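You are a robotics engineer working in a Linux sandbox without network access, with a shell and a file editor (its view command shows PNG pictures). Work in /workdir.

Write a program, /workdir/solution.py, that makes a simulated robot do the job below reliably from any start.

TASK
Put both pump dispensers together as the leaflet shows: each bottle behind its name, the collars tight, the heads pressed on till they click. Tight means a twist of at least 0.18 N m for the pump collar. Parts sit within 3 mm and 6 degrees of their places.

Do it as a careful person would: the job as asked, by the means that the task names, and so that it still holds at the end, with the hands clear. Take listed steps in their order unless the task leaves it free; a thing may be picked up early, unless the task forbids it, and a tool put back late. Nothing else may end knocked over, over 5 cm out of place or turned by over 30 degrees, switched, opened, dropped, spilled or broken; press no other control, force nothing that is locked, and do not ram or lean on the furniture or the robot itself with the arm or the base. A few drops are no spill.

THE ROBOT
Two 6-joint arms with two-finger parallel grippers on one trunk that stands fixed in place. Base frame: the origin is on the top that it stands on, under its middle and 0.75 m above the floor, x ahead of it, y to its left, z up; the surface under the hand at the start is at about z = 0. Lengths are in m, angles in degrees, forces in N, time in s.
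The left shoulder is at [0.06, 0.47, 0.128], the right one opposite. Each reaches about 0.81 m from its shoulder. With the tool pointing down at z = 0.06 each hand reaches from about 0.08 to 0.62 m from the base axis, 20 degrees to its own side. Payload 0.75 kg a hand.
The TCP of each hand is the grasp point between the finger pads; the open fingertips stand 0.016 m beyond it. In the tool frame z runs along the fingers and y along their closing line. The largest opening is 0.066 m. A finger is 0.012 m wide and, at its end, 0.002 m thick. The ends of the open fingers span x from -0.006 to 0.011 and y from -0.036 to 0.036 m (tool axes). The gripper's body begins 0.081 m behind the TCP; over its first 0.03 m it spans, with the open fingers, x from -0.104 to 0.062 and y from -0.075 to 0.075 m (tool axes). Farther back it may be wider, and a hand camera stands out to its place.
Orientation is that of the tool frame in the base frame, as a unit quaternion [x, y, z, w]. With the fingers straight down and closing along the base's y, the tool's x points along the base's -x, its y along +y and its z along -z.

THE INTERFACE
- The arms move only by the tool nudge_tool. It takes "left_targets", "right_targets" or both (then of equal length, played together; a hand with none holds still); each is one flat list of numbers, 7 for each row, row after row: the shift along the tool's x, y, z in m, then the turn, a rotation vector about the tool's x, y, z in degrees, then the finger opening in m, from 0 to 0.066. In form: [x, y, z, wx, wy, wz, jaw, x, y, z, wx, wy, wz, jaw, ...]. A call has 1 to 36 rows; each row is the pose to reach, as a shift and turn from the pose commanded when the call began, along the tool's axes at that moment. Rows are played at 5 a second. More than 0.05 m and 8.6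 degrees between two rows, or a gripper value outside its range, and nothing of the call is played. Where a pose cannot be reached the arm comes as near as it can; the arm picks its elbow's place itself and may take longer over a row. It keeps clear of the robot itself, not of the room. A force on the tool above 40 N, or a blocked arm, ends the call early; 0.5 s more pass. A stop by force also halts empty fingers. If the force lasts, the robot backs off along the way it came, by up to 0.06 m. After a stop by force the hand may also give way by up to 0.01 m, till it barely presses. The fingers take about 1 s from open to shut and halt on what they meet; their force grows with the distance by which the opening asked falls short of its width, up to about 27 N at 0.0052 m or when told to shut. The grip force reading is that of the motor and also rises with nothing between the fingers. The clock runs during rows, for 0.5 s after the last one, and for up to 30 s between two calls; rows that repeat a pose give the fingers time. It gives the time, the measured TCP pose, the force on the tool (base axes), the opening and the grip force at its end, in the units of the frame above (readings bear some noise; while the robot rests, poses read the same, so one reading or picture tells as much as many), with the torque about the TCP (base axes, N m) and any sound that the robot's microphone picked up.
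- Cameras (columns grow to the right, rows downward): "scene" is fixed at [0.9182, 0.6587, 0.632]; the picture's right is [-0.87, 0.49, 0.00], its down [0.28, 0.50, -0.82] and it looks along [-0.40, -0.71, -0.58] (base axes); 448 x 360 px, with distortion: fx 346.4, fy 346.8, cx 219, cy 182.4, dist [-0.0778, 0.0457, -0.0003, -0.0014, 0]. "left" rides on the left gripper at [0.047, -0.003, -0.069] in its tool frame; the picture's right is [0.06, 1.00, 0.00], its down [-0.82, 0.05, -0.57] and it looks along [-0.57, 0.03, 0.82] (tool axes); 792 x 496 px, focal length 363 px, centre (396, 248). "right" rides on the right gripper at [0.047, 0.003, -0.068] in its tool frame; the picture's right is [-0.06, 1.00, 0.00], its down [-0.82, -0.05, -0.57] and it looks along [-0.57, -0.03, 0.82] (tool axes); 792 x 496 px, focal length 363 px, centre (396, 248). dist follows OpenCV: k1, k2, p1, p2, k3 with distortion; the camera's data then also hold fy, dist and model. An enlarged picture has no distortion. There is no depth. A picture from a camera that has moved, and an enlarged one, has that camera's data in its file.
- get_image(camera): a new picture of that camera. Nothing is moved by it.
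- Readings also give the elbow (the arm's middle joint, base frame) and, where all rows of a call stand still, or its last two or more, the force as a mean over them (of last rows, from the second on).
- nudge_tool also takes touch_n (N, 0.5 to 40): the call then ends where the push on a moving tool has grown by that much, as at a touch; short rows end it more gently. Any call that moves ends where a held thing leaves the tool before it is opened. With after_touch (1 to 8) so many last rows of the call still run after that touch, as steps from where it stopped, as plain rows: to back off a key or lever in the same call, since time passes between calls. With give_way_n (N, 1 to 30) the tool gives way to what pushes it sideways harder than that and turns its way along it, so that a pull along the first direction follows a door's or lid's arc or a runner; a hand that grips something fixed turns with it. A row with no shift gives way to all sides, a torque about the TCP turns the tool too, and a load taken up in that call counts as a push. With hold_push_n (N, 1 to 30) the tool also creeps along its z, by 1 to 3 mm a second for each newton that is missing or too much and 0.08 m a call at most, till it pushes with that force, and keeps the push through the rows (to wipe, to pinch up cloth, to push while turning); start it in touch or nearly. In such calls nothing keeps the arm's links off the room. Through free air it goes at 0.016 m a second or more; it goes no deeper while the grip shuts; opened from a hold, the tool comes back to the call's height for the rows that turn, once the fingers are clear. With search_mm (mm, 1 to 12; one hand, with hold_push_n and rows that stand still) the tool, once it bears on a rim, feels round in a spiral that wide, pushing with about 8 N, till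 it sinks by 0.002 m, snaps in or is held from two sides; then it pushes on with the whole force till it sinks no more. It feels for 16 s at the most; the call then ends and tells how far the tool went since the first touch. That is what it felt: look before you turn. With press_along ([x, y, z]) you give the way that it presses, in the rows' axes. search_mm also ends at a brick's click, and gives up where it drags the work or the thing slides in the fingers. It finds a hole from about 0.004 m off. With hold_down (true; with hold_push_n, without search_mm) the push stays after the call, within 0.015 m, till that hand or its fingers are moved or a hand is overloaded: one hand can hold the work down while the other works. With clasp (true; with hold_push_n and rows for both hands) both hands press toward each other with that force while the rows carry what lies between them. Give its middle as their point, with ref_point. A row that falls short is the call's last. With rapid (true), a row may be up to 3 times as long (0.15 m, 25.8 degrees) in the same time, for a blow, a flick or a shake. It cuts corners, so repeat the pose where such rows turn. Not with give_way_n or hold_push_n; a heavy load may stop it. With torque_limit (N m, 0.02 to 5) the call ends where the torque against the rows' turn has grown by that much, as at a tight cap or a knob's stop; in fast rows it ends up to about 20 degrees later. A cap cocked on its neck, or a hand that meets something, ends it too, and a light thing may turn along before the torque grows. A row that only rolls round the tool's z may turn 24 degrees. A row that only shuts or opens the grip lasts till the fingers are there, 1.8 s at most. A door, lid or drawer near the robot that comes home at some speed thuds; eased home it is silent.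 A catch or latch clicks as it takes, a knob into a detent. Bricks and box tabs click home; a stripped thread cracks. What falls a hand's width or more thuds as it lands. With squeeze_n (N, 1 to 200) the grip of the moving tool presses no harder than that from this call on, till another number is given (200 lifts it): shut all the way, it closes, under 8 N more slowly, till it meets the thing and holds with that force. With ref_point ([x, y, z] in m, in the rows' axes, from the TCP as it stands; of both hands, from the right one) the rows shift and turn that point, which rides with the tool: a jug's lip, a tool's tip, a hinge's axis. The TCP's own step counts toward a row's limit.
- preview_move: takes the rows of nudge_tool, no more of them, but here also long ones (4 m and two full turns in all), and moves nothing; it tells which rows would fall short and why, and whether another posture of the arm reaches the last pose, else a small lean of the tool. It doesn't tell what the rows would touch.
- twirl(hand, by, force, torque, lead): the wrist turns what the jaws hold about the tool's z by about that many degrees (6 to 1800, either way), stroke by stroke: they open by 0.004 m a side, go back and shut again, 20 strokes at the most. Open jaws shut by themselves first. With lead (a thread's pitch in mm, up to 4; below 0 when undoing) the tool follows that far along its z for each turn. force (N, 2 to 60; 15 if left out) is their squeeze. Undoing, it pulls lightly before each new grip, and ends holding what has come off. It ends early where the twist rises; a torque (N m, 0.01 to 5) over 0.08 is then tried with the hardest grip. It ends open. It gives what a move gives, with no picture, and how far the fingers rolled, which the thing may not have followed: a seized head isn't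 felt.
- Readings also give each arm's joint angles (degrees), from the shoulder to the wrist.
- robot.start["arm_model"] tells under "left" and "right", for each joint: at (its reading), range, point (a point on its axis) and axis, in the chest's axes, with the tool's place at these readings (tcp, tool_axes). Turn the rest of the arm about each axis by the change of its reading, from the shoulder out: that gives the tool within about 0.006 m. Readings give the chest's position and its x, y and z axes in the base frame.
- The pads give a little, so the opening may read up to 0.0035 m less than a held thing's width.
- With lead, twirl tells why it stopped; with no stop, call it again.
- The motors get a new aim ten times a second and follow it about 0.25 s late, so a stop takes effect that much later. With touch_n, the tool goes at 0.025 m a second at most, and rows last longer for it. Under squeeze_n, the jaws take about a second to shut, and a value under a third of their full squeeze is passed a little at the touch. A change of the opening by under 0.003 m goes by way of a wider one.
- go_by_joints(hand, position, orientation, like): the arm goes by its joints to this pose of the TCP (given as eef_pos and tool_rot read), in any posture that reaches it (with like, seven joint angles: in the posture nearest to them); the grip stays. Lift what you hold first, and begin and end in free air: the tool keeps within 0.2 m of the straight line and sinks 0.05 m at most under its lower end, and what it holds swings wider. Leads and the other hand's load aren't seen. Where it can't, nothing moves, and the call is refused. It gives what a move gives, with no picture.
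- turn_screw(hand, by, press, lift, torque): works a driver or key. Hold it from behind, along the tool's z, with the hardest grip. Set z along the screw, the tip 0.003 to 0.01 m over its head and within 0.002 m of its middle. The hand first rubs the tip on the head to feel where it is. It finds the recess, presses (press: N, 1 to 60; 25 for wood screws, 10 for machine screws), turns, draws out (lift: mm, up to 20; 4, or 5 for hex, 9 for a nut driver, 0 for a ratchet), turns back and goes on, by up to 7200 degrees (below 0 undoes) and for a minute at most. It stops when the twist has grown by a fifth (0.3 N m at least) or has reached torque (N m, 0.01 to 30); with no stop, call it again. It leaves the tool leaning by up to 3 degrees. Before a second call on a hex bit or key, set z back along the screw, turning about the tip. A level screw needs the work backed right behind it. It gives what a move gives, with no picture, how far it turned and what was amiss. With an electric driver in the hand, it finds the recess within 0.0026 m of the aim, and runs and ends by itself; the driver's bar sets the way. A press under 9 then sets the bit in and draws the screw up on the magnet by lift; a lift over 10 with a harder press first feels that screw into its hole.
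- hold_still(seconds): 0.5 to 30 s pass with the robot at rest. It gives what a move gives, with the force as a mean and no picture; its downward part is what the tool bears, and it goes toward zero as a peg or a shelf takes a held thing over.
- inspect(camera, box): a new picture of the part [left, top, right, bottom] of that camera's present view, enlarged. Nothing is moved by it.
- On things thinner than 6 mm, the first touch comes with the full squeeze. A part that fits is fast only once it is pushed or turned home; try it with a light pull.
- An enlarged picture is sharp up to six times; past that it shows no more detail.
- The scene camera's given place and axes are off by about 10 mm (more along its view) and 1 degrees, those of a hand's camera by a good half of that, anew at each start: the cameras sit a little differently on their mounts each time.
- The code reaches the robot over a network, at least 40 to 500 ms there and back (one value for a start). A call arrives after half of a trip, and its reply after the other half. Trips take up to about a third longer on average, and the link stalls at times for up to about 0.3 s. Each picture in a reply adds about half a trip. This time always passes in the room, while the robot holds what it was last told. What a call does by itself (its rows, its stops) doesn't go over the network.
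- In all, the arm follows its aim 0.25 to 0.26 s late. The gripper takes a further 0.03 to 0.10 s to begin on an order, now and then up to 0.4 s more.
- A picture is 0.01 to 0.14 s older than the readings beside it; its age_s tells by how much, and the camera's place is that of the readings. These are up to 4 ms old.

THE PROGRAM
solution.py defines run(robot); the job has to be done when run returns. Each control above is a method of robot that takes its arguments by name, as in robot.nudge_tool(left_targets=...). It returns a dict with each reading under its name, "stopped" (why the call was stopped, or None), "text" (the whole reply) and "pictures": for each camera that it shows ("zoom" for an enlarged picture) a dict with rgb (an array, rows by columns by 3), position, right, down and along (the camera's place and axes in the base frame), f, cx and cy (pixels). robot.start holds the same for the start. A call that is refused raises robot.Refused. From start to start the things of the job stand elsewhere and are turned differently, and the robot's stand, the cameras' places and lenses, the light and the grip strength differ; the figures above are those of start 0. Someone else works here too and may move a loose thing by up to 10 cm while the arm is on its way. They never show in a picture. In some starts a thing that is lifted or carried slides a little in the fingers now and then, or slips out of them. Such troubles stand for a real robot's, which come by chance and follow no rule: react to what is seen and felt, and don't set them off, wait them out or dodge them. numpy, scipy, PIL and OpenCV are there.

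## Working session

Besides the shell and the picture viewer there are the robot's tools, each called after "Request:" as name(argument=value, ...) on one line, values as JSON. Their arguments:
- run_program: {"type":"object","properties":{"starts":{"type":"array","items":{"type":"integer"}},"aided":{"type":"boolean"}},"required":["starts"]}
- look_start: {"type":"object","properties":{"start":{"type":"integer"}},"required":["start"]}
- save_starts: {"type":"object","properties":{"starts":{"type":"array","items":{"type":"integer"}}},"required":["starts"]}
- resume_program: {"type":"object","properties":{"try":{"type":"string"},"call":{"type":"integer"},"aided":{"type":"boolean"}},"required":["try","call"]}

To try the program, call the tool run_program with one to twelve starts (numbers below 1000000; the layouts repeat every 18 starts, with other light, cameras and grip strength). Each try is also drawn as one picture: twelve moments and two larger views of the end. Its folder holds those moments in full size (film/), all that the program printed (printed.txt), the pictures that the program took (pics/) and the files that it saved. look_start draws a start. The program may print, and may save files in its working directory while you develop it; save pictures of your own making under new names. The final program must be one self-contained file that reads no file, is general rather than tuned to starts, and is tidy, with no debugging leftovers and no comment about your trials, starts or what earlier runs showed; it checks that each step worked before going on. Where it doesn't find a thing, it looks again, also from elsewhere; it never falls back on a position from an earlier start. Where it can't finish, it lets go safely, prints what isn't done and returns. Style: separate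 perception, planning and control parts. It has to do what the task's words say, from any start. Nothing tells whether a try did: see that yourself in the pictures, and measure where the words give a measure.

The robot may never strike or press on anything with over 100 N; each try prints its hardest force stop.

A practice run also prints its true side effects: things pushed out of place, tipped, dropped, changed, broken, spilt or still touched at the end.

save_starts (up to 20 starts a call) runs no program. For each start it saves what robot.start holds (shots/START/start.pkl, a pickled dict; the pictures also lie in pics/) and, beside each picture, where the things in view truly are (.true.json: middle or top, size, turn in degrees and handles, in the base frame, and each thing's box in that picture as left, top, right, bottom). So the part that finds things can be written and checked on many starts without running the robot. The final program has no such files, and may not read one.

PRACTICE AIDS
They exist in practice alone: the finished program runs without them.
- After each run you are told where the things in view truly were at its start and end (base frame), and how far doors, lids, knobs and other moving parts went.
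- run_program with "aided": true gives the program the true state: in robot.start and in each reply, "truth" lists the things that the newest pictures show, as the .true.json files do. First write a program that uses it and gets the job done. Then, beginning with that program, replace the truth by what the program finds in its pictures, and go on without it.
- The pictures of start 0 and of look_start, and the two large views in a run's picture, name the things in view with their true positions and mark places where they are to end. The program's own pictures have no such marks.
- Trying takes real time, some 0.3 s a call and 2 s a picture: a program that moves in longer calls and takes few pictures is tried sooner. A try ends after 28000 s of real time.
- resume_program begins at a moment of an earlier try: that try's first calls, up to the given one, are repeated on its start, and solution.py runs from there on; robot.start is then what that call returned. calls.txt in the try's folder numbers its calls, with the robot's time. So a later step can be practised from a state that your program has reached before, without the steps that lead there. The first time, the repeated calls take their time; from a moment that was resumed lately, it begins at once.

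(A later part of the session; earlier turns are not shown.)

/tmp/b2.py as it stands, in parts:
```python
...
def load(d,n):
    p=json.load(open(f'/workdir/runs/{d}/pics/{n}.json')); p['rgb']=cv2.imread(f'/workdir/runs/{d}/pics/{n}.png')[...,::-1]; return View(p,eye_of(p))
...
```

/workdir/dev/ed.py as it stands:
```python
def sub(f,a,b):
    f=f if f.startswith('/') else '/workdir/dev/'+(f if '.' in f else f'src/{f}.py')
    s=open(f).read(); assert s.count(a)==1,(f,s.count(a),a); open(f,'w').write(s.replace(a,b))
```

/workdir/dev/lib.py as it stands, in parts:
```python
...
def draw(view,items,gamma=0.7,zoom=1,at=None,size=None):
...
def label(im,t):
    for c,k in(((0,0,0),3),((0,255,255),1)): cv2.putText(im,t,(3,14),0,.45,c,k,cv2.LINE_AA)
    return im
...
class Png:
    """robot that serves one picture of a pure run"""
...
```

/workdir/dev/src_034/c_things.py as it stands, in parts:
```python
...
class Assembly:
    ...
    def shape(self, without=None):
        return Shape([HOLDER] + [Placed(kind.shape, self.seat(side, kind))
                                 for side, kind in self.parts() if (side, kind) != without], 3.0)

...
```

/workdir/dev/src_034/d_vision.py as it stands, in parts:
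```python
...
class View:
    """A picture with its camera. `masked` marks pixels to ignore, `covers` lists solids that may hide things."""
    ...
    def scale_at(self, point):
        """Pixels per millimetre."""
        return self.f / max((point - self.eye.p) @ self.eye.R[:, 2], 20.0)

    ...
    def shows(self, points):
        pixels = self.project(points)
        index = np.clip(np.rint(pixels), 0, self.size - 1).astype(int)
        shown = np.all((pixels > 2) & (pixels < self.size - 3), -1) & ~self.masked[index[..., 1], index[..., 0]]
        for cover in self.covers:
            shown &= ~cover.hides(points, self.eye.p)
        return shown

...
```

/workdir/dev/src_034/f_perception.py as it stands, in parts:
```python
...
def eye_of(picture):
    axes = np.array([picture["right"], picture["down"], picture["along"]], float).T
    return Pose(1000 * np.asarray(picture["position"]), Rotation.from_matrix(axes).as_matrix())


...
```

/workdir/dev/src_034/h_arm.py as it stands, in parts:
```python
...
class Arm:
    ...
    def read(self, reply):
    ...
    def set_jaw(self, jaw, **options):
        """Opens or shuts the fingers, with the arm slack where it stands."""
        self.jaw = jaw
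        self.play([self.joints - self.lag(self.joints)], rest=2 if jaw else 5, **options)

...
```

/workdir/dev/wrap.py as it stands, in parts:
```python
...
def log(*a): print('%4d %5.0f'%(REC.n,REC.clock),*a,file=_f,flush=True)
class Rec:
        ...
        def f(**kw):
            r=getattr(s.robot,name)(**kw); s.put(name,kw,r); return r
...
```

```bash
cd /workdir/runs; sed -n '/plan_grip left bottle/,$p' 036_start134/log.txt | grep -v "see_part\|see_holder" | tr -s ' ' | cut -c1-170 | head -75; ls -d 035*
```

```text
 67 119 plan_grip left bottle tilt 22 swerve -0 
 68 122 @ go [-0.3 -0.5 2. -0.1 0. -0.1] lag [ 0.31 -0.44 -0.15 0.17 -0.26 0.05] dq [-0.7 -9. 9. -0.1 -9. -1.2] gap 59.0
 70 124 @ go [-1.3 0.8 2.1 0. -0.1 -0. ] lag [ 0.19 -0.08 -0.59 -0.01 -0.07 -0.16] dq [-0. 2.6 3.6 -0.2 -6.1 0.2] gap 59.0
 72 126 @ st [ 1.1 -0.6 1.7 -0.5 -0.8 0.1] lag [-0.05 0.66 0.16 0.14 -0.06 0.04] dq [-0.1 -0.1 0.2 0.1 0.8 0. ] gap 59.0
 73 127 @ st [-1.1 0.1 0.4 -0.2 -0.2 0.1] lag [ 0.01 0.7 -0.02 0.09 -0.12 -0.01] dq [ 0. -0.1 -0. 0.1 -0.6 -0. ] gap 59.0
 74 128 @ st [-0.7 -0. -1.1 -0.2 -0.1 0.1] lag [-0.01 0.61 -0.01 0. -0.29 0. ] dq [-0. -0.2 -0. 0. 0.2 0. ] gap 59.0
 75 129 @ st [ 0.5 -0.6 1.8 -0.4 -0.7 0.2] lag [ 0.04 -0.33 0. -0.09 0.02 0.09] dq [ 0. 0.4 0. -0.1 0.3 0.1] gap 59.0
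 76 130 @ st [-0.9 -0.1 0.8 -0.3 -0.3 0.1] lag [-0.03 0.73 -0.01 0.11 -0.08 -0.09] dq [-0. -0.1 -0. 0.1 -0.4 -0.1] gap 59.0
 76 130 settle settle2 5 [-0.91 -0.06 0.77 -0.3 -0.27 0.15]
 77 132 @ st [-0.9 0.3 0.7 -0.2 -0.3 0.1] lag [ 0.02 0.01 -0.02 -0.18 -0.01 0.11] dq [ 0. 0. -0. -0.2 -0. 0.1] gap 31.6
 78 133 @ go [-0.2 -0.2 2.9 -0.2 -0.2 0.1] lag [-0. 0.92 0.53 0.09 -0.34 0.02] dq [-0. -1.1 -2.3 0.1 3.7 0.1] gap 31.6
 79 136 @ go [ 1.7 1.5 -1.3 0.1 0. 0.1] lag [ 0.03 -0.83 -0.46 -0.09 0.23 0.1 ] dq [-9. 9. -9. 9. 9. -9.] gap 31.6
 80 136 see_held held bottle [436.3 108.7 z51.1 y-7.6 l0.2] sc 0.80 n 142 TRUE(443 110 z51..156 y-8 l1) at [ 4.19 0. 11.68] gap 31.6 0.7s
 81 140 @ go [ 0.4 0.4 -0.7 -0. 0. 0.2] lag [ 0.23 -0.78 -0.54 -0.13 0.25 0.42] dq [-4.8 9. -9. 1.4 8.4 -4.2] gap 31.5
 82 140 see_held held bottle [448.5 35.0 z39.3 y-9.2 l0.3] sc 0.81 n 136 TRUE(455 36 z40..145 y-10 l1) at [ 5.47 -0.01 13.96] gap 31.5 0.7s
 83 142 @ st [ 0.9 -0.2 0.3 0.2 -0.3 0.4] lag [-0.07 -0.08 -0.04 -0.28 0.08 0.54] dq [-0.1 -0.1 -0. 0. 0.3 -2. ] gap 31.5
 84 142 @ st [ 0.7 -0.4 0.1 0.2 -0.3 0.4] lag [ 0.02 -0. -0.02 -0.48 0.3 0.01] dq [ 0. -0. -0. 0. -0. 0.] gap 31.5
 85 144 @ st [-2.3 0.2 -1.3 0.4 0.6 0.5] lag [ 0.01 -0.01 -0.03 -0.02 -0.2 -0.06] dq [ 0. -0. -0. 0.6 -0.6 -0.1] gap 31.5
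 86 145 @ st [-0.3 0.5 -0.7 0.4 0. 0.5] lag [-0.02 -0.01 0.01 0.06 -0.38 0.07] dq [-0. -0. 0. -0.5 0.3 0.1] gap 31.5
 87 146 @ st [-0.4 0.3 -0.8 0.4 0.1 0.5] lag [-0. -0.01 0.01 -0.11 -0.36 -0.01] dq [-0. -0. 0. 0.1 0. -0. ] gap 31.5
 88 147 @ st [ 1. -2. -0. -0.2 -0.4 0.3] lag [ 0.02 0. -0.03 -0. 0.28 -0.01] dq [ 0. 0. -0. -0. 0.8 -0. ] gap 31.5
 89 148 @ st [-0.6 0.4 -0.9 0.4 0.1 0.4] lag [-0.01 -0.01 0.04 0. -0.16 -0.07] dq [-0. -0. 0. 0. -0.9 -0.1] gap 31.5
 90 149 @ st [-0.7 0.7 -0.8 0.5 0.2 0.4] lag [-0. 0.01 0.02 0.01 -0.52 -0. ] dq [-0. 0. 0. 0. -0.1 -0. ] gap 31.5
 91 150 @ st [ 1.1 -1.6 0. -0.1 -0.4 0.3] lag [ 0.01 -0.04 0.05 -0.09 0.1 -0.01] dq [ 0. -0. 0.1 -0.1 0.8 -0. ] gap 31.5
 92 151 @ st [-1.1 0.6 -1. 0.5 0.3 0.5] lag [-0. 0. 0.02 -0. -0.28 0. ] dq [-0. 0. 0. 0.2 -0.9 0. ] gap 31.5
 93 152 @ st [ 1. -0.3 0. 0.3 -0.4 0.3] lag [ 0.02 0.02 -0.02 -0.2 0.04 -0.03] dq [ 0. 0. -0. -0.4 0.6 -0. ] gap 31.5
 94 153 @ st [ 0.2 -0.1 -0.3 0.3 -0.1 0.4] lag [-0.02 -0.04 0.07 -0.18 0.05 0.01] dq [-0. -0. 0.1 0.2 -0.3 0. ] gap 31.5
 94 153 settle settle2 12 [ 0.35 0.51 -0.33 0.34 -0.07 0.38]
 95 154 @ go [ 0.5 0.8 -4.7 0.4 0.1 0.4] lag [ 0.3 -1.14 -0.62 -0.44 0.22 0.67] dq [-0.1 0. 1.1 0.2 -1.2 -0.4] gap 31.5
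 96 157 @ go [ 1.8 -0.6 1.9 -0.2 -0.4 -0.1] lag [ 0.22 0.56 -0.28 -0.21 0.14 0.1 ] dq [-0.1 0.3 0.5 0.2 0.1 -0.6] gap 31.5
 96 157 push [-0. -0. -1.5] miss [ 1.84 -0.56 1.89 -0.19 -0.38 -0.08] lag6 0.19 F [ 9.4 -12.1 0.6] T [ 0.02 0.12 -0.07] gap 31.5
 96 157 lower 19.0 None [ 2.5 -0.89 1.87 -0.19 -0.38 -0.08] 
 97 158 @ st [ 1.6 -0.3 1.8 -0.1 -0.3 -0.1] lag [ 0.01 -0.04 0.08 -0.42 0.39 0. ] dq [ 0. -0. 0.1 -0. -0.2 0. ] gap 31.5
 98 159 @ st [ 1.1 0.9 1.5 -0.1 0.2 0.2] lag [-0.18 0.02 0.04 -0.13 0.1 -0.03] dq [-0.2 0. 0. 0.5 -0.4 -0. ] gap 31.5
 98 159 settle settle2 2 [ 0.73 0.74 1.49 -0.1 0.24 0.2 ]
 99 161 @ go [ 0.4 0.9 -0.8 0.1 -0.2 -0. ] lag [-0.29 -0.67 -0.8 -0.13 0.43 0.24] dq [ 0.2 0.4 1. -0.4 -1.2 -0.3] gap 31.5
 99 161 lower 8.0 None [ 0.72 1.07 -0.8 0.12 -0.19 -0.05] 
 100 162 @ st [ 0.8 -0. -0.4 -0.2 -0.3 -0.1] lag [-0.01 0.04 -0.05 -0.26 0.32 -0. ] dq [-0. 0. -0. 0.1 0.3 -0. ] gap 31.5
 101 163 @ st [ 0.5 -0.1 -0.7 -0.2 -0.2 -0.1] lag [ 0.01 -0.01 -0.02 -0.41 0.33 0.01] dq [ 0. -0. -0. 0. -0. 0.] gap 31.5
 101 163 settle settle2 2 [ 0.9 -0.38 -0.68 -0.17 -0.24 -0.09]
 102 164 @ go [ 0.1 0.1 -1.3 0.1 -0. -0.4] lag [-0.08 -0.53 -0.59 -0.09 0.34 -0.18] dq [-0. -0. 1.4 0.3 -1.7 -0.7] gap 31.5
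 102 164 lower 0.5 None [ 0.16 0.33 -1.3 0.14 -0.03 -0.38] 
 103 166 @ go [-0.1 1.3 -2.2 0.4 0.1 -0.4] lag [-0.03 0.03 -0.18 -0.1 -0.11 -0.02] dq [-0. 0. -0.2 -0.1 -0.1 -0. ] gap 48.4
 104 167 @ go [ 0.9 -0.4 -2.5 0.4 0.1 -0.1] lag [ 0.01 0.19 1.04 -0.02 -0.56 -0.41] dq [ 0. -1. -4.3 -0.6 4.9 1. ] gap 48.4
 105 167 match_fitted done bottle [449.2 34.3 z10.7 y-7.2 l0.7] sc 0.73 n 165 TRUE(455 36 z12..116 y-7 l0) 
 106 171 @ go [-0.5 -3. 0.3 0.2 0.4 -0.3] lag [ 0.12 0.21 1.09 0.07 -0.76 -0.14] dq [ 9. -9. 9. -9. 3.4 9. ] gap 48.4
 109 174 plan_grip left seal tilt 22 swerve -60 
 110 178 @ go [ 0.1 -1.6 -2.3 -0.1 0. 0.1] lag [ 0.41 -0.98 -0.47 0.39 0.55 -0.3 ] dq [-4.1 9. 9. -9. -9. 9. ] gap 58.4
 112 181 @ go [-0.7 -0.2 -0.1 -0.1 -0. 0.3] lag [-0.04 -0.51 -0.74 0.3 0.45 -0.05] dq [ 0.1 3.5 2.3 -2. -5. 3.5] gap 58.4
 114 182 @ st [ 0.6 -0.7 0.7 -0.3 -0.6 0.4] lag [ 0.08 -0.72 0.24 -0.06 -0.2 0.15] dq [ 0.1 0.2 0.2 -0.1 0.2 0.2] gap 58.4
 114 182 settle settle2 1 [ 0.6 -0.65 0.7 -0.32 -0.57 0.37]
 115 184 @ st [ 0.1 -1. 0.3 -0.5 -0.6 0.4] lag [-0. 0.02 -0.19 0.32 0.21 -0.3 ] dq [-0. 0. -0.2 0.3 0.2 -0.3] gap 31.6
 116 185 @ go [-0. 0.3 -0.5 0.1 0.1 0.2] lag [-0.01 0.64 0.34 -0.15 -0.01 0.39] dq [-0. -2.1 -1.3 1.1 3.1 -1.7] gap 31.6
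 117 189 @ go [ 0.5 0.9 -1.9 0.1 -0. 0.2] lag [ 0.24 -0.79 0.15 -0.27 0.06 0.4 ] dq [-9. 9. -9. 9. 9. -9.] gap 31.6
 118 189 see_held held seal [448.3 34.8 z138.7 y42.8 l0.8] sc 0.79 n 177 TRUE(454 36 z139..150 y-137 l1) at [ 3.09 -0. 12.86] gap 31.6 
 118 189 match_fitted guide bottle [448.9 34.8 z11.1 y-7.2 l0.7] sc 0.70 n 122 TRUE(455 36 z12..116 y-7 l0) 
 119 191 @ go [ 0.2 0. -2. 0.1 0.2 -0. ] lag [-0.33 -0.98 -0.41 0.21 0.15 -0.3 ] dq [ 0.3 0.4 2.4 -0.8 -2.8 0.4] gap 31.6
 120 191 see_held held seal [450.0 34.5 z122.2 y42.9 l0.2] sc 0.80 n 177 TRUE(456 35 z122..133 y-137 l1) at [ 3.1 -0.01 12.82] gap 31.6 
 120 191 match_fitted guide bottle [449.0 34.7 z11.2 y-6.9 l0.8] sc 0.73 n 151 TRUE(455 36 z12..116 y-7 l0) 
 121 193 @ st [ 0.8 -0.9 1.8 -0.5 -0.3 0. ] lag [-0.02 -0.73 0.19 0.16 0.17 -0.09] dq [-0. 0.3 0.2 -0.1 0.2 -0.1] gap 31.6
 122 194 @ st [-1. 1.3 -3. 0.3 0.4 -0.1] lag [-0.02 0.59 -0.11 -0.01 -0.2 -0.08] dq [-0. -0.3 -0.1 -0. -0.7 -0.1] gap 31.6
 123 195 @ st [-0.2 0.4 -1.9 0. 0.2 0. ] lag [-0.02 -0.98 0.12 0.08 -0.41 0.05] dq [-0. 0. 0.1 0.1 0.2 0.1] gap 31.6
 124 196 @ st [ 0. -0.1 1.6 -0.3 -0.1 0. ] lag [ 0.02 -0.76 -0.04 0.01 -0.08 -0.01] dq [ 0. 0.3 -0. 0. 0.2 -0. ] gap 31.6
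 125 197 @ st [-0.4 -0.1 -0.9 -0.4 -0. -0. ] lag [-0. 0.93 -0.49 0.11 0.49 -0.06] dq [-0. 0. -0.5 0.1 0.5 -0.1] gap 31.6
 125 197 settle settle2 5 [-0.37 -0.19 -0.91 -0.4 -0.04 -0.03]
 126 198 @ go [-0.3 0.8 -3.8 0.4 0.5 -0. ] lag [-0.26 0.36 -0.32 0.19 -0.21 -0.31] dq [-0. -0.5 2.2 -0.2 -2.6 0.1] gap 31.6
 127 201 @ go [-0.2 0.4 -0.2 0.2 -0.1 0.1] lag [ 0.35 0.58 -0.59 -0.37 -0.12 0.4 ] dq [ 0.1 0.4 -0.1 -0.4 0.3 0.3] gap 31.7
 127 201 push [-0. -0. -1.5] miss [-0.17 0.41 -0.2 0.21 -0.07 0.07] lag6 0.52 F [ 9.2 -8.7 2. ] T [ 0.09 0.09 -0.06] gap 31.7
 127 201 lower 0.5 None [-0.16 0.45 -0.2 0.21 -0.07 0.07] 
 128 202 @ go [-0.7 0.5 -2.8 0.2 0.1 0.1] lag [-0.02 -0.03 -0.43 0.17 0.38 0.01] dq [-0. -0. -0.4 0.2 0.4 0. ] gap 48.8
 129 204 @ go [-0.4 -0.4 0.5 -0.1 0.1 -0.1] lag [-0.02 0.77 0.52 0.14 -0.23 0.12] dq [-0. -0.4 -5. 0.3 5.4 -0.3] gap 48.8
 130 204 match_fitted done seal [448.5 34.3 z109.9 y-7.0 l1.3] sc 0.84 n 176 TRUE(455 35 z110..120 y-131 l0) 
 131 208 @ go [-1.9 2.2 1.8 -0.1 0.1 -0. ] lag [-0.54 1.12 0.1 0.14 -0.33 -0.52] dq [ 9. -9. 9. 1.8 5.5 -1.5] gap 48.8
 132 208 Traceback (most recent call last):
 File "solution.py", line 2127, in runls: cannot access '035*': No such file or directory
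```

```bash
cd /workdir/dev; grep -h "see_held held" ../runs/0[23]*/log.txt | python3 -c "
import sys,re,collections
D=collections.defaultdict(list)
for l in sys.stdin:
    m=re.search(r'held (\w+) \[.* at \[(.*?)\]',l)
    if m: D[m[1]].append(float(m[2].split()[2]))
for k,v in D.items(): v=sorted(v); print(k,len(v),v[:3],v[len(v)//2],v[-8:])
"; grep -B4 "TROUBLE.*left the tool\|TROUBLE.*not in the fingers" ../runs/0[123]*/log.txt | grep "TROUBLE" | cut -c9-110 | head -20; grep -h "TROUBLE" ../runs/02[0-8]*/log.txt | cut -c12- | sort | uniq -c | sort -rn | head -12
python3 - <<'EOF'
from lib import *
import re
d='034_start131'
Pn=sorted((int(m[1]),m[2]) for p in glob.glob('/workdir/runs/%s/pics/*.png'%d) for m in [re.search(r'pics/(\d+)_(\w+)',p)])
ims=[]
for n,s in Pn:
    if 295<n<370:
        p=Png(d,'%03d_%s'%(n,s)).p; v=View(p,eye_of(p)); at=np.array([589,224,21.]); print(n,s,np.int32(v.eye.p),v.shows(at[None]))
        if v.shows(at[None]).all(): ims.append(label(draw(v,[],gamma=1,zoom=2.2/v.scale_at(at),at=at,size=(400,300)),'%d %s'%(n,s)))
while len(ims)%4: ims.append(0*ims[0])
cv2.imwrite('/tmp/a.png',np.vstack([np.hstack(ims[i:i+4]) for i in range(0,len(ims),4)]))
EOF
awk '$2>470 && $2<575{printf "%s %.1f %s | ",$1,$2-t,substr($4,1,3)} {t=$2}' ../runs/034_start131/calls.txt
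```

```text
bottle 338 [10.01, 10.09, 10.28] 12.86 [14.32, 14.38, 14.4, 14.45, 15.4, 15.64, 18.37, 18.41]
seal 328 [11.69, 11.7, 11.87] 13.21 [14.65, 14.67, 14.74, 14.74, 14.84, 14.94, 15.23, 15.42]
barrel 489 [11.5, 11.52, 11.54] 13.11 [15.76, 15.84, 16.51, 16.54, 16.6, 17.66, 17.7, 18.23]
ball 281 [10.05, 10.33, 10.46] 12.93 [14.85, 14.91, 14.93, 14.95, 15.04, 15.08, 17.91, 19.97]
spring 284 [9.81, 9.86, 10.01] 12.99 [15.59, 15.74, 15.92, 16.79, 16.88, 20.73, 21.1, 21.92]
piston 276 [11.74, 11.88, 12.0] 13.54 [15.19, 15.24, 15.44, 15.48, 15.71, 15.83, 17.31, 18.78]
collar 417 [10.32, 10.43, 10.52] 12.91 [14.49, 14.5, 14.52, 14.53, 14.53, 14.67, 14.67, 14.8]
head 1956 [9.98, 10.12, 10.15] 13.57 [16.88, 16.9, 16.93, 16.95, 16.97, 18.03, 18.48, 18.51]
016_start0/log.txt: 100   165 TROUBLE a move was stopped (stopped in row 10 (left hand): the held thin
017_start12/log.txt: 256   416 TROUBLE a move was stopped (stopped in row 1 (right hand): the held thi
017_start8/log.txt: 624  1021 TROUBLE a move was stopped (stopped in row 7 (right hand): the held thin
022_start55/log.txt:  79   141 TROUBLE a move was stopped (stopped in row 9 (right hand): the held thi
022_start62/log.txt:  72   131 TROUBLE a move was stopped (stopped in row 2 (right hand): the held thi
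027_start84/log.txt: 745  1434 TROUBLE the head is not in the fingers
028_start103/log.txt:  76   143 TROUBLE a move was stopped (stopped in row 1 (right hand): the held th
033_start1/log.txt: 178   322 TROUBLE a move was stopped (stopped in row 8 (left hand): the held thing
033_start5/log.txt:  81   135 TROUBLE a move was stopped (stopped in row 6 (right hand): the held thin
     52 TROUBLE a move was stopped (stopped in row 3 (right hand): the torque grew by the amount asked; the commanded pose is now the measured one)
     34 TROUBLE a move was stopped (stopped in row 3 (left hand): the torque grew by the amount asked; the commanded pose is now the measured one)
     24 TROUBLE the left arm does not reach that far
     15 TROUBLE a move was stopped (stopped in row 4 (left hand): the torque grew by the amount asked; the commanded pose is now the measured one)
     12 TROUBLE a move was stopped (stopped in row 4 (right hand): the torque grew by the amount asked; the commanded pose is now the measured one)
     11 TROUBLE the holder has moved
     10 TROUBLE a move was stopped (stopped in row 11 (left hand): the torque grew by the amount asked; the commanded pose is now the measured one)
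      9 TROUBLE a move was stopped (stopped in row 5 (right hand): the torque grew by the amount asked; the commanded pose is now the measured one)
      8 TROUBLE a move was stopped (stopped in row 6 (right hand): the torque grew by the amount asked; the commanded pose is now the measured one)
      8 TROUBLE a move was stopped (stopped in row 6 (left hand): the torque grew by the amount asked; the commanded pose is now the measured one)
      8 TROUBLE a move was stopped (stopped in row 11 (right hand): the torque grew by the amount asked; the commanded pose is now the measured one)
      7 TROUBLE the right arm does not reach that far
296 right [ 399 -101  192] [ True]
311 left [464 253 121] [ True]
313 left [464 251  87] [ True]
319 left [394  86 218] [False]
321 left [396  86 197] [False]
333 right [ 511 -259  118] [False]
335 right [ 510 -258   88] [False]
344 right [394 -96 228] [ True]
346 right [397 -98 207] [ True]
366 left [516 234 120] [ True]
368 left [471 277 251] [ True]
321 1.3 nud | 322 1.6 nud | 323 3.1 nud | 324 1.0 go_ | 325 3.4 nud | 326 0.2 get | 327 3.2 nud | 328 0.2 get | 329 6.9 nud | 330 0.2 get | 331 3.8 nud | 332 0.2 get | 333 9.7 nud | 334 0.2 get | 335 6.6 nud | 336 0.2 get | 337 2.9 nud | 338 0.2 get | 339 1.6 nud | 340 3.4 nud | 341 0.8 go_ | 342 2.9 nud | 343 0.1 get | 344 3.2 nud | 345 0.1 get | 346 7.4 nud | 347 0.2 get | 348 8.6 nud | 349 0.2 get | 350 6.5 nud | 351 0.2 get | 352 3.3 nud | 353 0.2 get | 354 1.7 nud | 355 3.3 nud | 356 0.8 go_ | 357 2.9 nud | 358 0.2 get | 359 3.2 nud | 360 0.2 get | 361 7.0 nud | 362 0.1 get | 
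```

View /tmp/a.png

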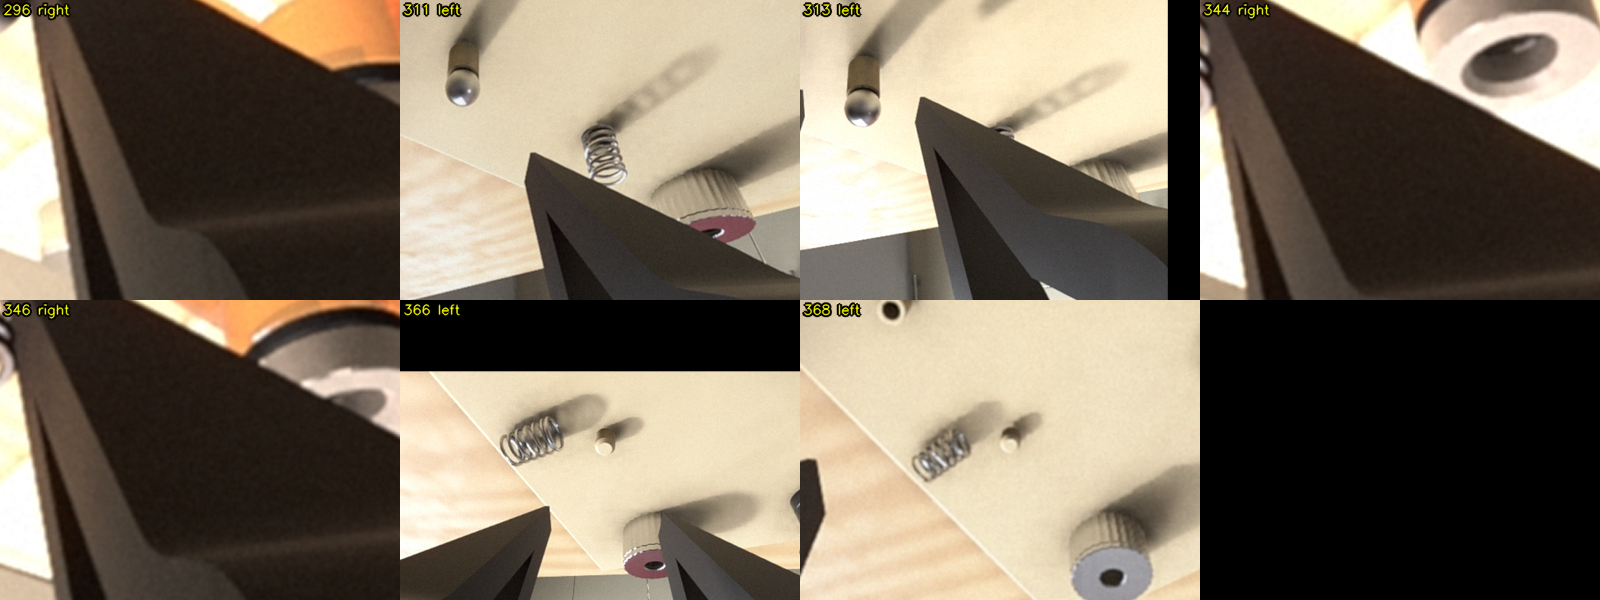

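```bash
cd /workdir/dev; awk '$2>385 && $2<472{printf "%s %.0f %.1f %s | ",$1,$2,$2-t,substr($4,1,3)} {t=$2}' ../runs/034_start131/calls.txt; python3 - <<'EOF'
import cv2,numpy as np
F=[cv2.imread('/workdir/runs/034_start131/film/%s.png'%n) for n in ('02_76s','07_337s','08_418s','09_519s')]; print(F[0].shape)
F=[cv2.resize(f,(800,int(800*f.shape[0]/f.shape[1])),interpolation=cv2.INTER_CUBIC) for f in F]
F=[f[len(f)//4:] for f in F]
cv2.imwrite('/tmp/a.png',np.vstack([np.hstack(F[:2]),np.hstack(F[2:])]))
EOF
grep -l "does not reach" ../runs/02[0-8]*/log.txt | tr '\n' ' '
```

```text
257 386 3.3 nud | 258 387 0.1 get | 259 389 2.1 nud | 260 389 0.1 get | 261 390 1.6 nud | 262 392 1.1 nud | 263 392 1.0 nud | 264 394 1.1 nud | 265 395 1.1 nud | 266 396 1.1 nud | 267 397 1.0 nud | 268 398 1.1 nud | 269 399 1.3 nud | 270 401 1.7 nud | 271 404 3.0 nud | 272 405 0.9 go_ | 273 408 3.0 nud | 274 408 0.2 get | 275 410 1.8 nud | 276 410 0.2 get | 277 411 1.4 nud | 278 413 1.9 nud | 279 414 1.2 nud | 280 418 3.3 nud | 281 418 0.2 get | 282 420 2.2 nud | 283 420 0.2 get | 284 422 1.6 nud | 285 423 1.1 nud | 286 424 1.1 nud | 287 425 1.1 nud | 288 426 1.1 nud | 289 428 1.1 nud | 290 429 1.3 nud | 291 430 1.6 nud | 292 434 3.3 nud | 293 435 0.9 go_ | 294 437 2.7 nud | 295 438 0.2 get | 296 439 1.9 nud | 297 440 0.2 get | 298 441 1.6 nud | 299 442 1.1 nud | 300 443 1.1 nud | 301 444 1.1 nud | 302 446 1.9 nud | 303 448 1.2 nud | 304 451 3.5 nud | 305 451 0.2 get | 306 454 2.5 nud | 307 454 0.2 get | 308 456 1.9 nud | 309 457 1.0 nud | 310 458 1.1 nud | 311 459 1.1 nud | 312 460 1.0 nud | 313 461 1.1 nud | 314 462 1.1 nud | 315 463 1.1 nud | 316 465 1.4 nud | 317 466 1.1 nud | 318 467 1.0 nud | 319 468 1.1 nud | 320 469 1.1 nud | 321 470 1.3 nud | (400, 640, 3)
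../runs/020_start32/log.txt ../runs/021_start29/log.txt ../runs/022_start58/log.txt ../runs/023_start67/log.txt ../runs/023_start68/log.txt ../runs/023_start71/log.txt ../runs/027_start78/log.txt ../runs/027_start82/log.txt ../runs/027_start84/log.txt ../runs/027_start86/log.txt ../runs/027_start87/log.txt ../runs/027_start88/log.txt ../runs/027_start89/log.txt ../runs/028_start93/log.txt 
```

View /tmp/a.png

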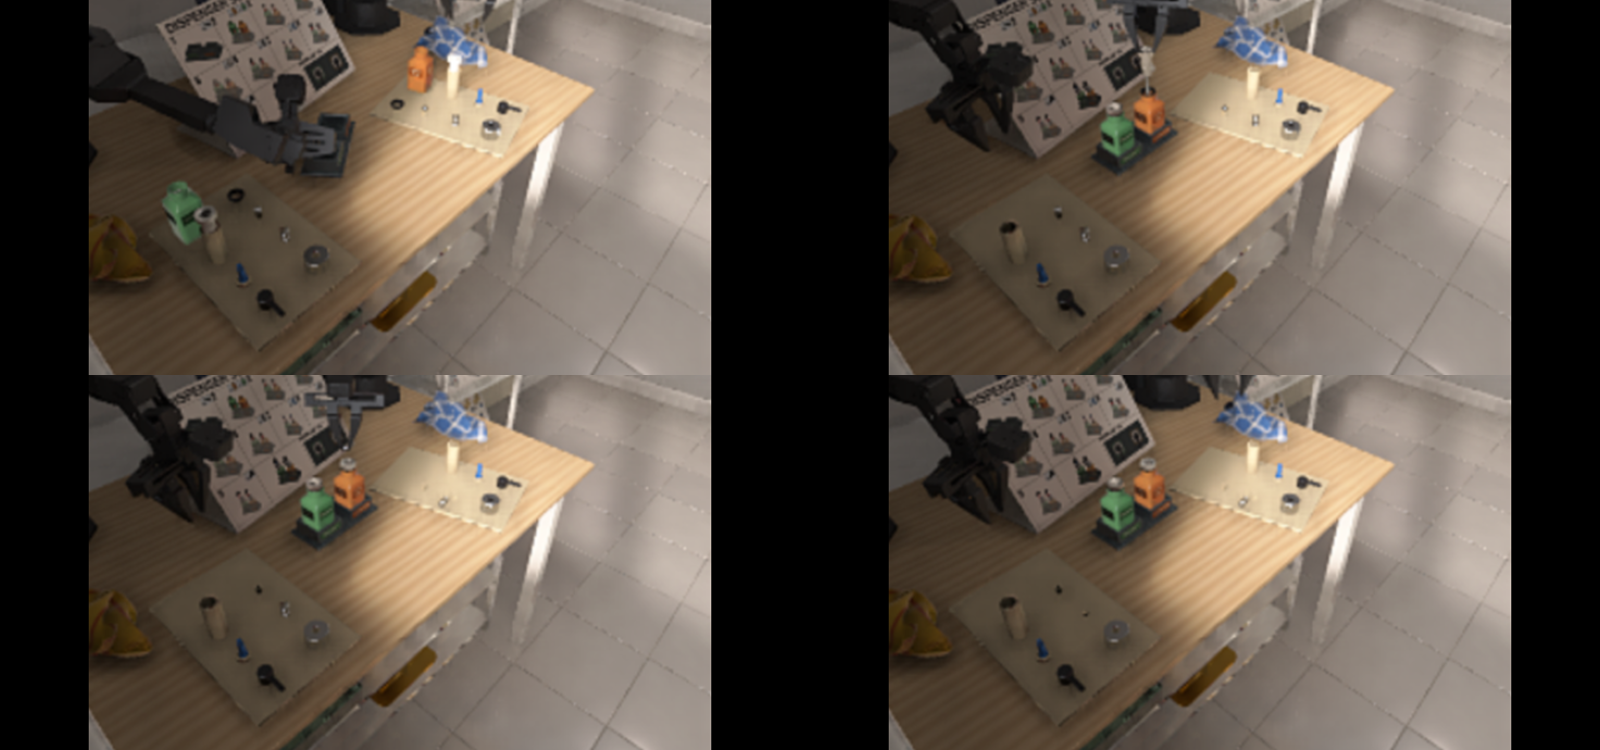

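```bash
cd /workdir/dev; sed -n 7,25p wrap.py | cut -c1-220; cat > /tmp/p3.py <<'EOF'
import glob,re,numpy as np
out=[]
for f in sorted(glob.glob('/workdir/runs/0[123]*/log.txt')):
    L=open(f).read().splitlines()
    for i,l in enumerate(L):
        m=re.search(r'plan_grip (\w+) ball tilt (\d+)',l)
        if not m: continue
        seg=L[i:i+14]
        sp=[re.search(r'see_part ball \[.* z([\d.]+)',x) for x in seg]; sp=[float(x[1]) for x in sp if x]
        st=[re.search(r'settle reach_for \d+ +\w* *\[(.*)\]',x) for x in seg]; st=[x for x in st if x]
        h=[re.search(r'held ball.* at \[(.*?)\] gap ([\d.]+)',x) for x in seg]; h=[x for x in h if x]
        if h: out.append((float(h[0][1].split()[2]),float(h[0][1].split()[0]),float(h[0][2]),sp[:2],st and st[0][1].split()[2],f[14:26],m[1],m[2],l.split()[0]))
out.sort()
print(len(out),np.percentile([o[0] for o in out],[1,5,25,50,75,95,99]))
for o in out[:10]+out[-5:]: print(o)
EOF
python3 /tmp/p3.py
```

```text
class Rec:
    def __init__(s,robot):
        global REC; REC=s
        s.robot=robot; s.start=robot.start; s.Refused=robot.Refused; s.f=open('rec.pkl','wb'); s.n=0; s.tag=''; s.clock=0; s.truth=robot.start.get('truth',[])
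        s.put('start',{},robot.start)
    def put(s,name,kw,r):
        r2={k:v for k,v in r.items() if k!='pictures'}
        r2['pictures']={k:{a:b for a,b in v.items() if a!='rgb'} for k,v in r.get('pictures',{}).items()} if name in('start','get_image','inspect') else {}
        if name not in('start','get_image','inspect'): r2.pop('truth',None)
        pickle.dump((s.n,s.tag,name,kw,r2),s.f); s.f.flush(); s.n+=1; s.clock=r.get('clock',s.clock)
        if 'clock' in r: s.last=r
        if name in('get_image','inspect'): s.truth=r.get('truth',[])
        elif name!='start':
            x=[l for l in r['text'].split('\n') if l and not l.startswith(('left_','right_','chest','clock','stops so far')) and 'joints allow' not in l]
            if x or r['stopped']: log('   >>',x,r['stopped'])
    def __getattr__(s,name):
        def f(**kw):
            r=getattr(s.robot,name)(**kw); s.put(name,kw,r); return r
        return fTraceback (most recent call last):
  File "/tmp/p3.py", line 9, in <module>
    sp=[re.search(r'see_part ball \[.* z([\d.]+)',x) for x in seg]; sp=[float(x[1]) for x in sp if x]
                                                                        ~~~~~^^^^^^
ValueError: could not convert string to float: '21..33'
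```

```bash
cd /workdir/dev; sed -i 's/see_part ball \\\[\.\* z/see_part ball \\[.*? z/' /tmp/p3.py; cat >> /tmp/p3.py <<'EOF'
import pickle,collections
by=collections.defaultdict(list)
for o in out: by[o[5].split('/')[0]].append(o)
res=[]
for f in sorted(glob.glob('/workdir/runs/0[12]*/rec.pkl')):
    d=f.split('/')[3]
    os_=[o for o in by.get(d[:12],[]) if re.search(r'^ *%s .*plan_grip %s ball'%(o[8],o[6]),open(f[:-7]+'log.txt').read(),re.M)] if d[:12] in by else []
    if not os_: continue
    R=[]; fh=open(f,'rb')
    while len(R)<max(int(o[8]) for o in os_)+200:
        try: R.append(pickle.load(fh))
        except Exception: break
    for o in os_:
        n=int(o[8]); s=1 if o[6]=='left' else -1
        def find(rs,name):
            for r in rs:
                for t in r[4].get('truth') or []:
                    if name in t['name'] and t['centre'][1]*s>0.15: return np.array(t['centre'])*1000
        sh=[]
        for name in ('spring','collar','piston'):
            a,b=find(R[n::-1],name),find(R[n+22:],name); sh.append(round(float(np.linalg.norm(a-b)),1) if a is not None and b is not None else -1)
        k=next(i for i in range(n,n+30) if 'squeeze_n' in R[i][3])
        res.append((max(sh),sh,d,o[6],o[0],o[3],o[4],o[7],'gap',[round(1000*R[i][4][o[6]+'_finger_gap'],1) for i in (k,k+1,k+2) if o[6]+'_finger_gap' in R[i][4]]))
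res.sort(reverse=True); print(len(res))
for r in res[:12]: print(r)
EOF
time python3 /tmp/p3.py
```

```text
168 [11.1882 11.8215 12.43   12.955  13.53   14.3555 14.9259]
(10.05, 4.37, 10.4, [19.8, 20.0], '-0.05', '021_start29/', 'left', '22', '206')
(10.88, 4.61, 10.7, [20.7, 19.9], '0.74', '022_start55/', 'right', '22', '233')
(11.34, 2.54, 10.4, [19.9, 19.7], '0.9', '023_start69/', 'left', '22', '267')
(11.46, 2.57, 10.5, [20.6, 20.6], '0.53', '020_start21/', 'left', '22', '250')
(11.53, 4.45, 10.7, [20.3, 19.3], '-0.43', '023_start72/', 'right', '22', '213')
(11.54, 1.94, 10.6, [20.3, 21.1], '-0.16', '022_start65/', 'right', '22', '221')
(11.58, 3.71, 10.6, [19.8, 19.8], '0.5', '022_start64/', 'right', '22', '212')
(11.75, 4.64, 10.6, [20.3, 19.2], '-0.24', '021_start44/', 'right', '22', '193')
(11.79, 4.91, 10.6, [20.6, 20.3], '0.61', '021_start53/', 'left', '22', '211')
(11.88, 3.62, 10.6, [21.0, 20.7], '-0.12', '027_start80/', 'left', '22', '232')
(14.55, 4.74, 10.5, [20.8, 21.4], '-0.85', '017_start3/l', 'right', '22', '210')
(14.73, 1.81, 10.7, [21.0, 21.1], '0.75', '023_start70/', 'left', '22', '266')
(14.85, 3.33, 10.5, [21.3, 21.3], '-0.83', '021_start40/', 'right', '22', '190')
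(15.08, 1.35, 10.6, [20.9, 21.0], '0.62', '021_start44/', 'left', '22', '215')
(17.91, 0.96, 10.6, [20.7, 20.0], '-0.65', '022_start65/', 'left', '22', '238')
168
(66.8, [8.6, 66.8, 8.1], '023_start69', 'left', 11.34, [19.9, 19.7], '0.9', '22', 'gap', [11.2, 11.2, 10.4])
(1.0, [1.0, 1.0, 1.0], '017_start5', 'left', 12.64, [20.1, 19.7], '0.42', '22', 'gap', [11.0, 10.7, 10.7])
(1.0, [0.0, 0.0, 1.0], '028_start103', 'right', 14.3, [20.9, 20.9], '-0.53', '22', 'gap', [10.6, 10.6, 10.6])
(1.0, [0.0, 0.0, 1.0], '017_start13', 'right', 13.83, [20.7, 21.2], '0.49', '22', 'gap', [10.5, 10.5, 10.5])
(0.0, [0.0, 0.0, 0.0], '028_start99', 'right', 13.32, [20.1, 20.6], '0.08', '22', 'gap', [10.9, 10.6, 10.6])
(0.0, [0.0, 0.0, 0.0], '028_start99', 'left', 12.61, [20.5, 20.3], '0.81', '22', 'gap', [10.6, 10.6, 10.6])
(0.0, [0.0, 0.0, 0.0], '028_start98', 'right', 11.96, [20.7, 21.0], '0.68', '22', 'gap', [10.8, 10.6, 10.6])
(0.0, [0.0, 0.0, 0.0], '028_start98', 'left', 12.47, [20.3, 20.2], '-0.34', '22', 'gap', [10.8, 10.6, 10.6])
(0.0, [0.0, 0.0, 0.0], '028_start95', 'right', 13.18, [20.5, 20.8], '0.03', '22', 'gap', [10.5, 10.5, 10.5])
(0.0, [0.0, 0.0, 0.0], '028_start95', 'left', 13.43, [20.9, 21.0], '-0.14', '22', 'gap', [10.5, 10.5, 10.5])
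(0.0, [0.0, 0.0, 0.0], '028_start94', 'right', 12.34, [20.7, 21.0], '0.33', '22', 'gap', [10.4, 10.4, 10.4])
(0.0, [0.0, 0.0, 0.0], '028_start94', 'left', 12.92, [20.8, 20.3], '0.8', '22', 'gap', [10.8, 10.4, 10.4])
real	0m3.730s
user	0m2.552s
sys	0m0.214s
```

```bash
cd /workdir/dev; cat >> /tmp/p3.py <<'EOF'
print('==')
print(sorted(collections.Counter(r[-1][0] for r in res).items()))
for r in sorted(res,key=lambda r:-r[-1][0])[:12]: print(r[2:5],r[-1])
print([(r[4],r[-1]) for r in sorted(res,key=lambda r:r[4])[:8]])
A=np.array([(r[4],r[5][-1],float(r[6]),r[5][0]) for r in res if r[6] and r[4]<16 and r[5]])
X=np.column_stack([np.ones(len(A)),A[:,1]-21,A[:,2],A[:,3]-21]); c=np.linalg.lstsq(X,A[:,0],rcond=None)[0]; print(c,A.mean(0),A.std(0),(A[:,0]-X@c).std())
EOF
python3 /tmp/p3.py | sed -n '/==/,$p'; grep -B5 -A2 "does not reach" ../runs/028_start93/log.txt | cut -c1-150 | head -12;  grep -B3 "does not reach" ../runs/027_start8[278]/log.txt | cut -c9-150 | head -14
```

```text
==
[(10.4, 11), (10.5, 34), (10.6, 59), (10.7, 40), (10.8, 11), (10.9, 7), (11.0, 2), (11.1, 1), (11.2, 2), (15.0, 1)]
('023_start70', 'right', 12.13) [15.0, 10.5, 10.5]
('023_start69', 'left', 11.34) [11.2, 11.2, 10.4]
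('022_start62', 'right', 13.97) [11.2, 10.6, 10.6]
('027_start88', 'right', 12.72) [11.1, 10.5, 10.5]
('017_start5', 'left', 12.64) [11.0, 10.7, 10.7]
('028_start106', 'right', 13.13) [11.0, 10.5, 10.5]
('028_start99', 'right', 13.32) [10.9, 10.6, 10.6]
('028_start90', 'left', 14.02) [10.9, 10.6, 10.6]
('027_start81', 'right', 14.27) [10.9, 10.9, 10.9]
('023_start73', 'right', 13.72) [10.9, 10.5, 10.5]
('021_start49', 'right', 12.93) [10.9, 10.4, 10.4]
('021_start42', 'right', 13.14) [10.9, 10.6, 10.6]
[(10.05, [10.8, 10.4, 10.4]), (10.88, [10.7, 10.7, 10.7]), (11.34, [11.2, 11.2, 10.4]), (11.46, [10.5, 10.5, 10.5]), (11.53, [10.7, 10.7, 10.7]), (11.54, [10.6, 10.6, 10.6]), (11.58, [10.6, 10.6, 10.6]), (11.75, [10.6, 10.6, 10.6])]
[13.20730327  0.45187909 -0.67958197  0.06216625] [1.29750299e+01 2.05646707e+01 9.76047904e-03 2.05347305e+01] [0.78894751 0.55056616 0.48631321 0.37463406] 0.6543147205327146
 438   654 LEVER right 1 way False
 438   654 plan_regrip right tilt 18 swerve 30 
 440   656 match_fitted done piston [453.7 -52.1 z116.5 y1.6 l1.8] sc 0.52 n 127 TRUE(443 -52 z116..161 y-165 l2) 
 442   659 settle take_fitted 1  [-0.64  0.07 -0.62  0.44 -0.03  0.2 ]
 444   661 match_fitted done collar [453.8 -52.5 z108.7 y1.5 l0.1] sc 0.64 n 139 TRUE(443 -53 z109..137 y-22 l0) 
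 444   661 TROUBLE the right arm does not reach that far
 447   664 match_fitted done collar [454.0 -52.1 z108.4 y1.5 l0.6] sc 0.68 n 157 TRUE(443 -53 z109..137 y-22 l0) 
 447   664 plan_twist [42, -42] 
027_start82/log.txt- 711  1220 see_held held head [483.2 42.0 z151.9 y-3.4 l3.4] sc 0.78 n 129 TRUE(497 41 z149..175 y-4 l4) at [ 3.25 -0.09 1
027_start82/log.txt- 711  1220 locate see_holder holder (480.3 -5.1 -0.1 y-0.6 l0.3) sc 0.55 n 416 TRUE(479 -6 z0..38 y-1 l0) 
027_start82/log.txt- 711  1220 match_fitted guide collar [481.6 39.9 z104.4 y-0.6 l1.5] sc 0.60 n 156 TRUE(480 40 z105..133 y-215 l0) 
027_start82/log.txt: 711  1220 TROUBLE the left arm does not reach that far

027_start87/log.txt- 290   408 see_held held spring [431.7 38.3 z153.7 y8.6 l0.4] sc 0.58 n 158 TRUE(430 38 z153..178 y-205 l1) at [ 2.5   0.1
027_start87/log.txt- 290   408 locate see_holder holder (433.0 -4.1 0.1 y0.4 l0.2) sc 0.61 n 444 TRUE(431 -4 z0..38 y0 l0) 
027_start87/log.txt- 290   408 match_fitted guide barrel [431.7 41.8 z22.6 y0.3 l1.3] sc 0.72 n 181 TRUE(431 41 z22..129 y-188 l0) 
027_start87/log.txt: 290   408 TROUBLE the left arm does not reach that far

027_start87/log.txt- 749  1217 see_held held head [604.7 -91.4 z151.8 y0.9 l2.0] sc 0.77 n 132 TRUE(610 -91 z152..176 y1 l2) at [ 2.44 -0.06 1
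027_start87/log.txt- 749  1217 locate see_holder holder (605.0 -42.7 -1.2 y1.8 l0.5) sc 0.56 n 250 TRUE(594 -43 z0..38 y2 l0) 
027_start87/log.txt- 749  1217 match_fitted guide collar [605.1 -89.7 z104.4 y1.8 l0.5] sc 0.63 n 117 TRUE(595 -89 z105..133 y-160 l0) 
027_start87/log.txt: 749  1217 TROUBLE the right arm does not reach that far
```

```bash
cd /workdir/dev; python3 - <<'EOF'
from ed import sub
sub('c_things','width=12, grip=5.6,','width=12, grip=6.2,')
sub('c_things','''PISTON: (8.55, 12.3, 8.2)}
''','''PISTON: (8.55, 12.3, 8.2)}
PEDESTAL_GAP = 11.05    # the fingers shut farther than this on the ball, but not on the pedestal under it
''')
sub('h_arm','''    def set_jaw(self, jaw, **options):''','''    def set_jaw(self, jaw, wait=0, **options):''')
sub('h_arm','rest=2 if jaw else 5, **options)','rest=wait + (5 if jaw == 0 else 2), **options)')
EOF
grep -n -A4 "def set_jaw" src/h_arm.py src_034/h_arm.py
```

```text
src/h_arm.py:104:    def set_jaw(self, jaw, wait=0, **options):
src/h_arm.py-105-        """Opens or shuts the fingers, with the arm slack where it stands."""
src/h_arm.py-106-        self.jaw = jaw
src/h_arm.py-107-        self.play([self.joints - self.lag(self.joints)], rest=wait + (5 if jaw == 0 else 2), **options)
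src/h_arm.py-108-
--
src_034/h_arm.py:104:    def set_jaw(self, jaw, **options):
src_034/h_arm.py-105-        """Opens or shuts the fingers, with the arm slack where it stands."""
src_034/h_arm.py-106-        self.jaw = jaw
src_034/h_arm.py-107-        self.play([self.joints - self.lag(self.joints)], rest=2 if jaw else 5, **options)
src_034/h_arm.py-108-
```

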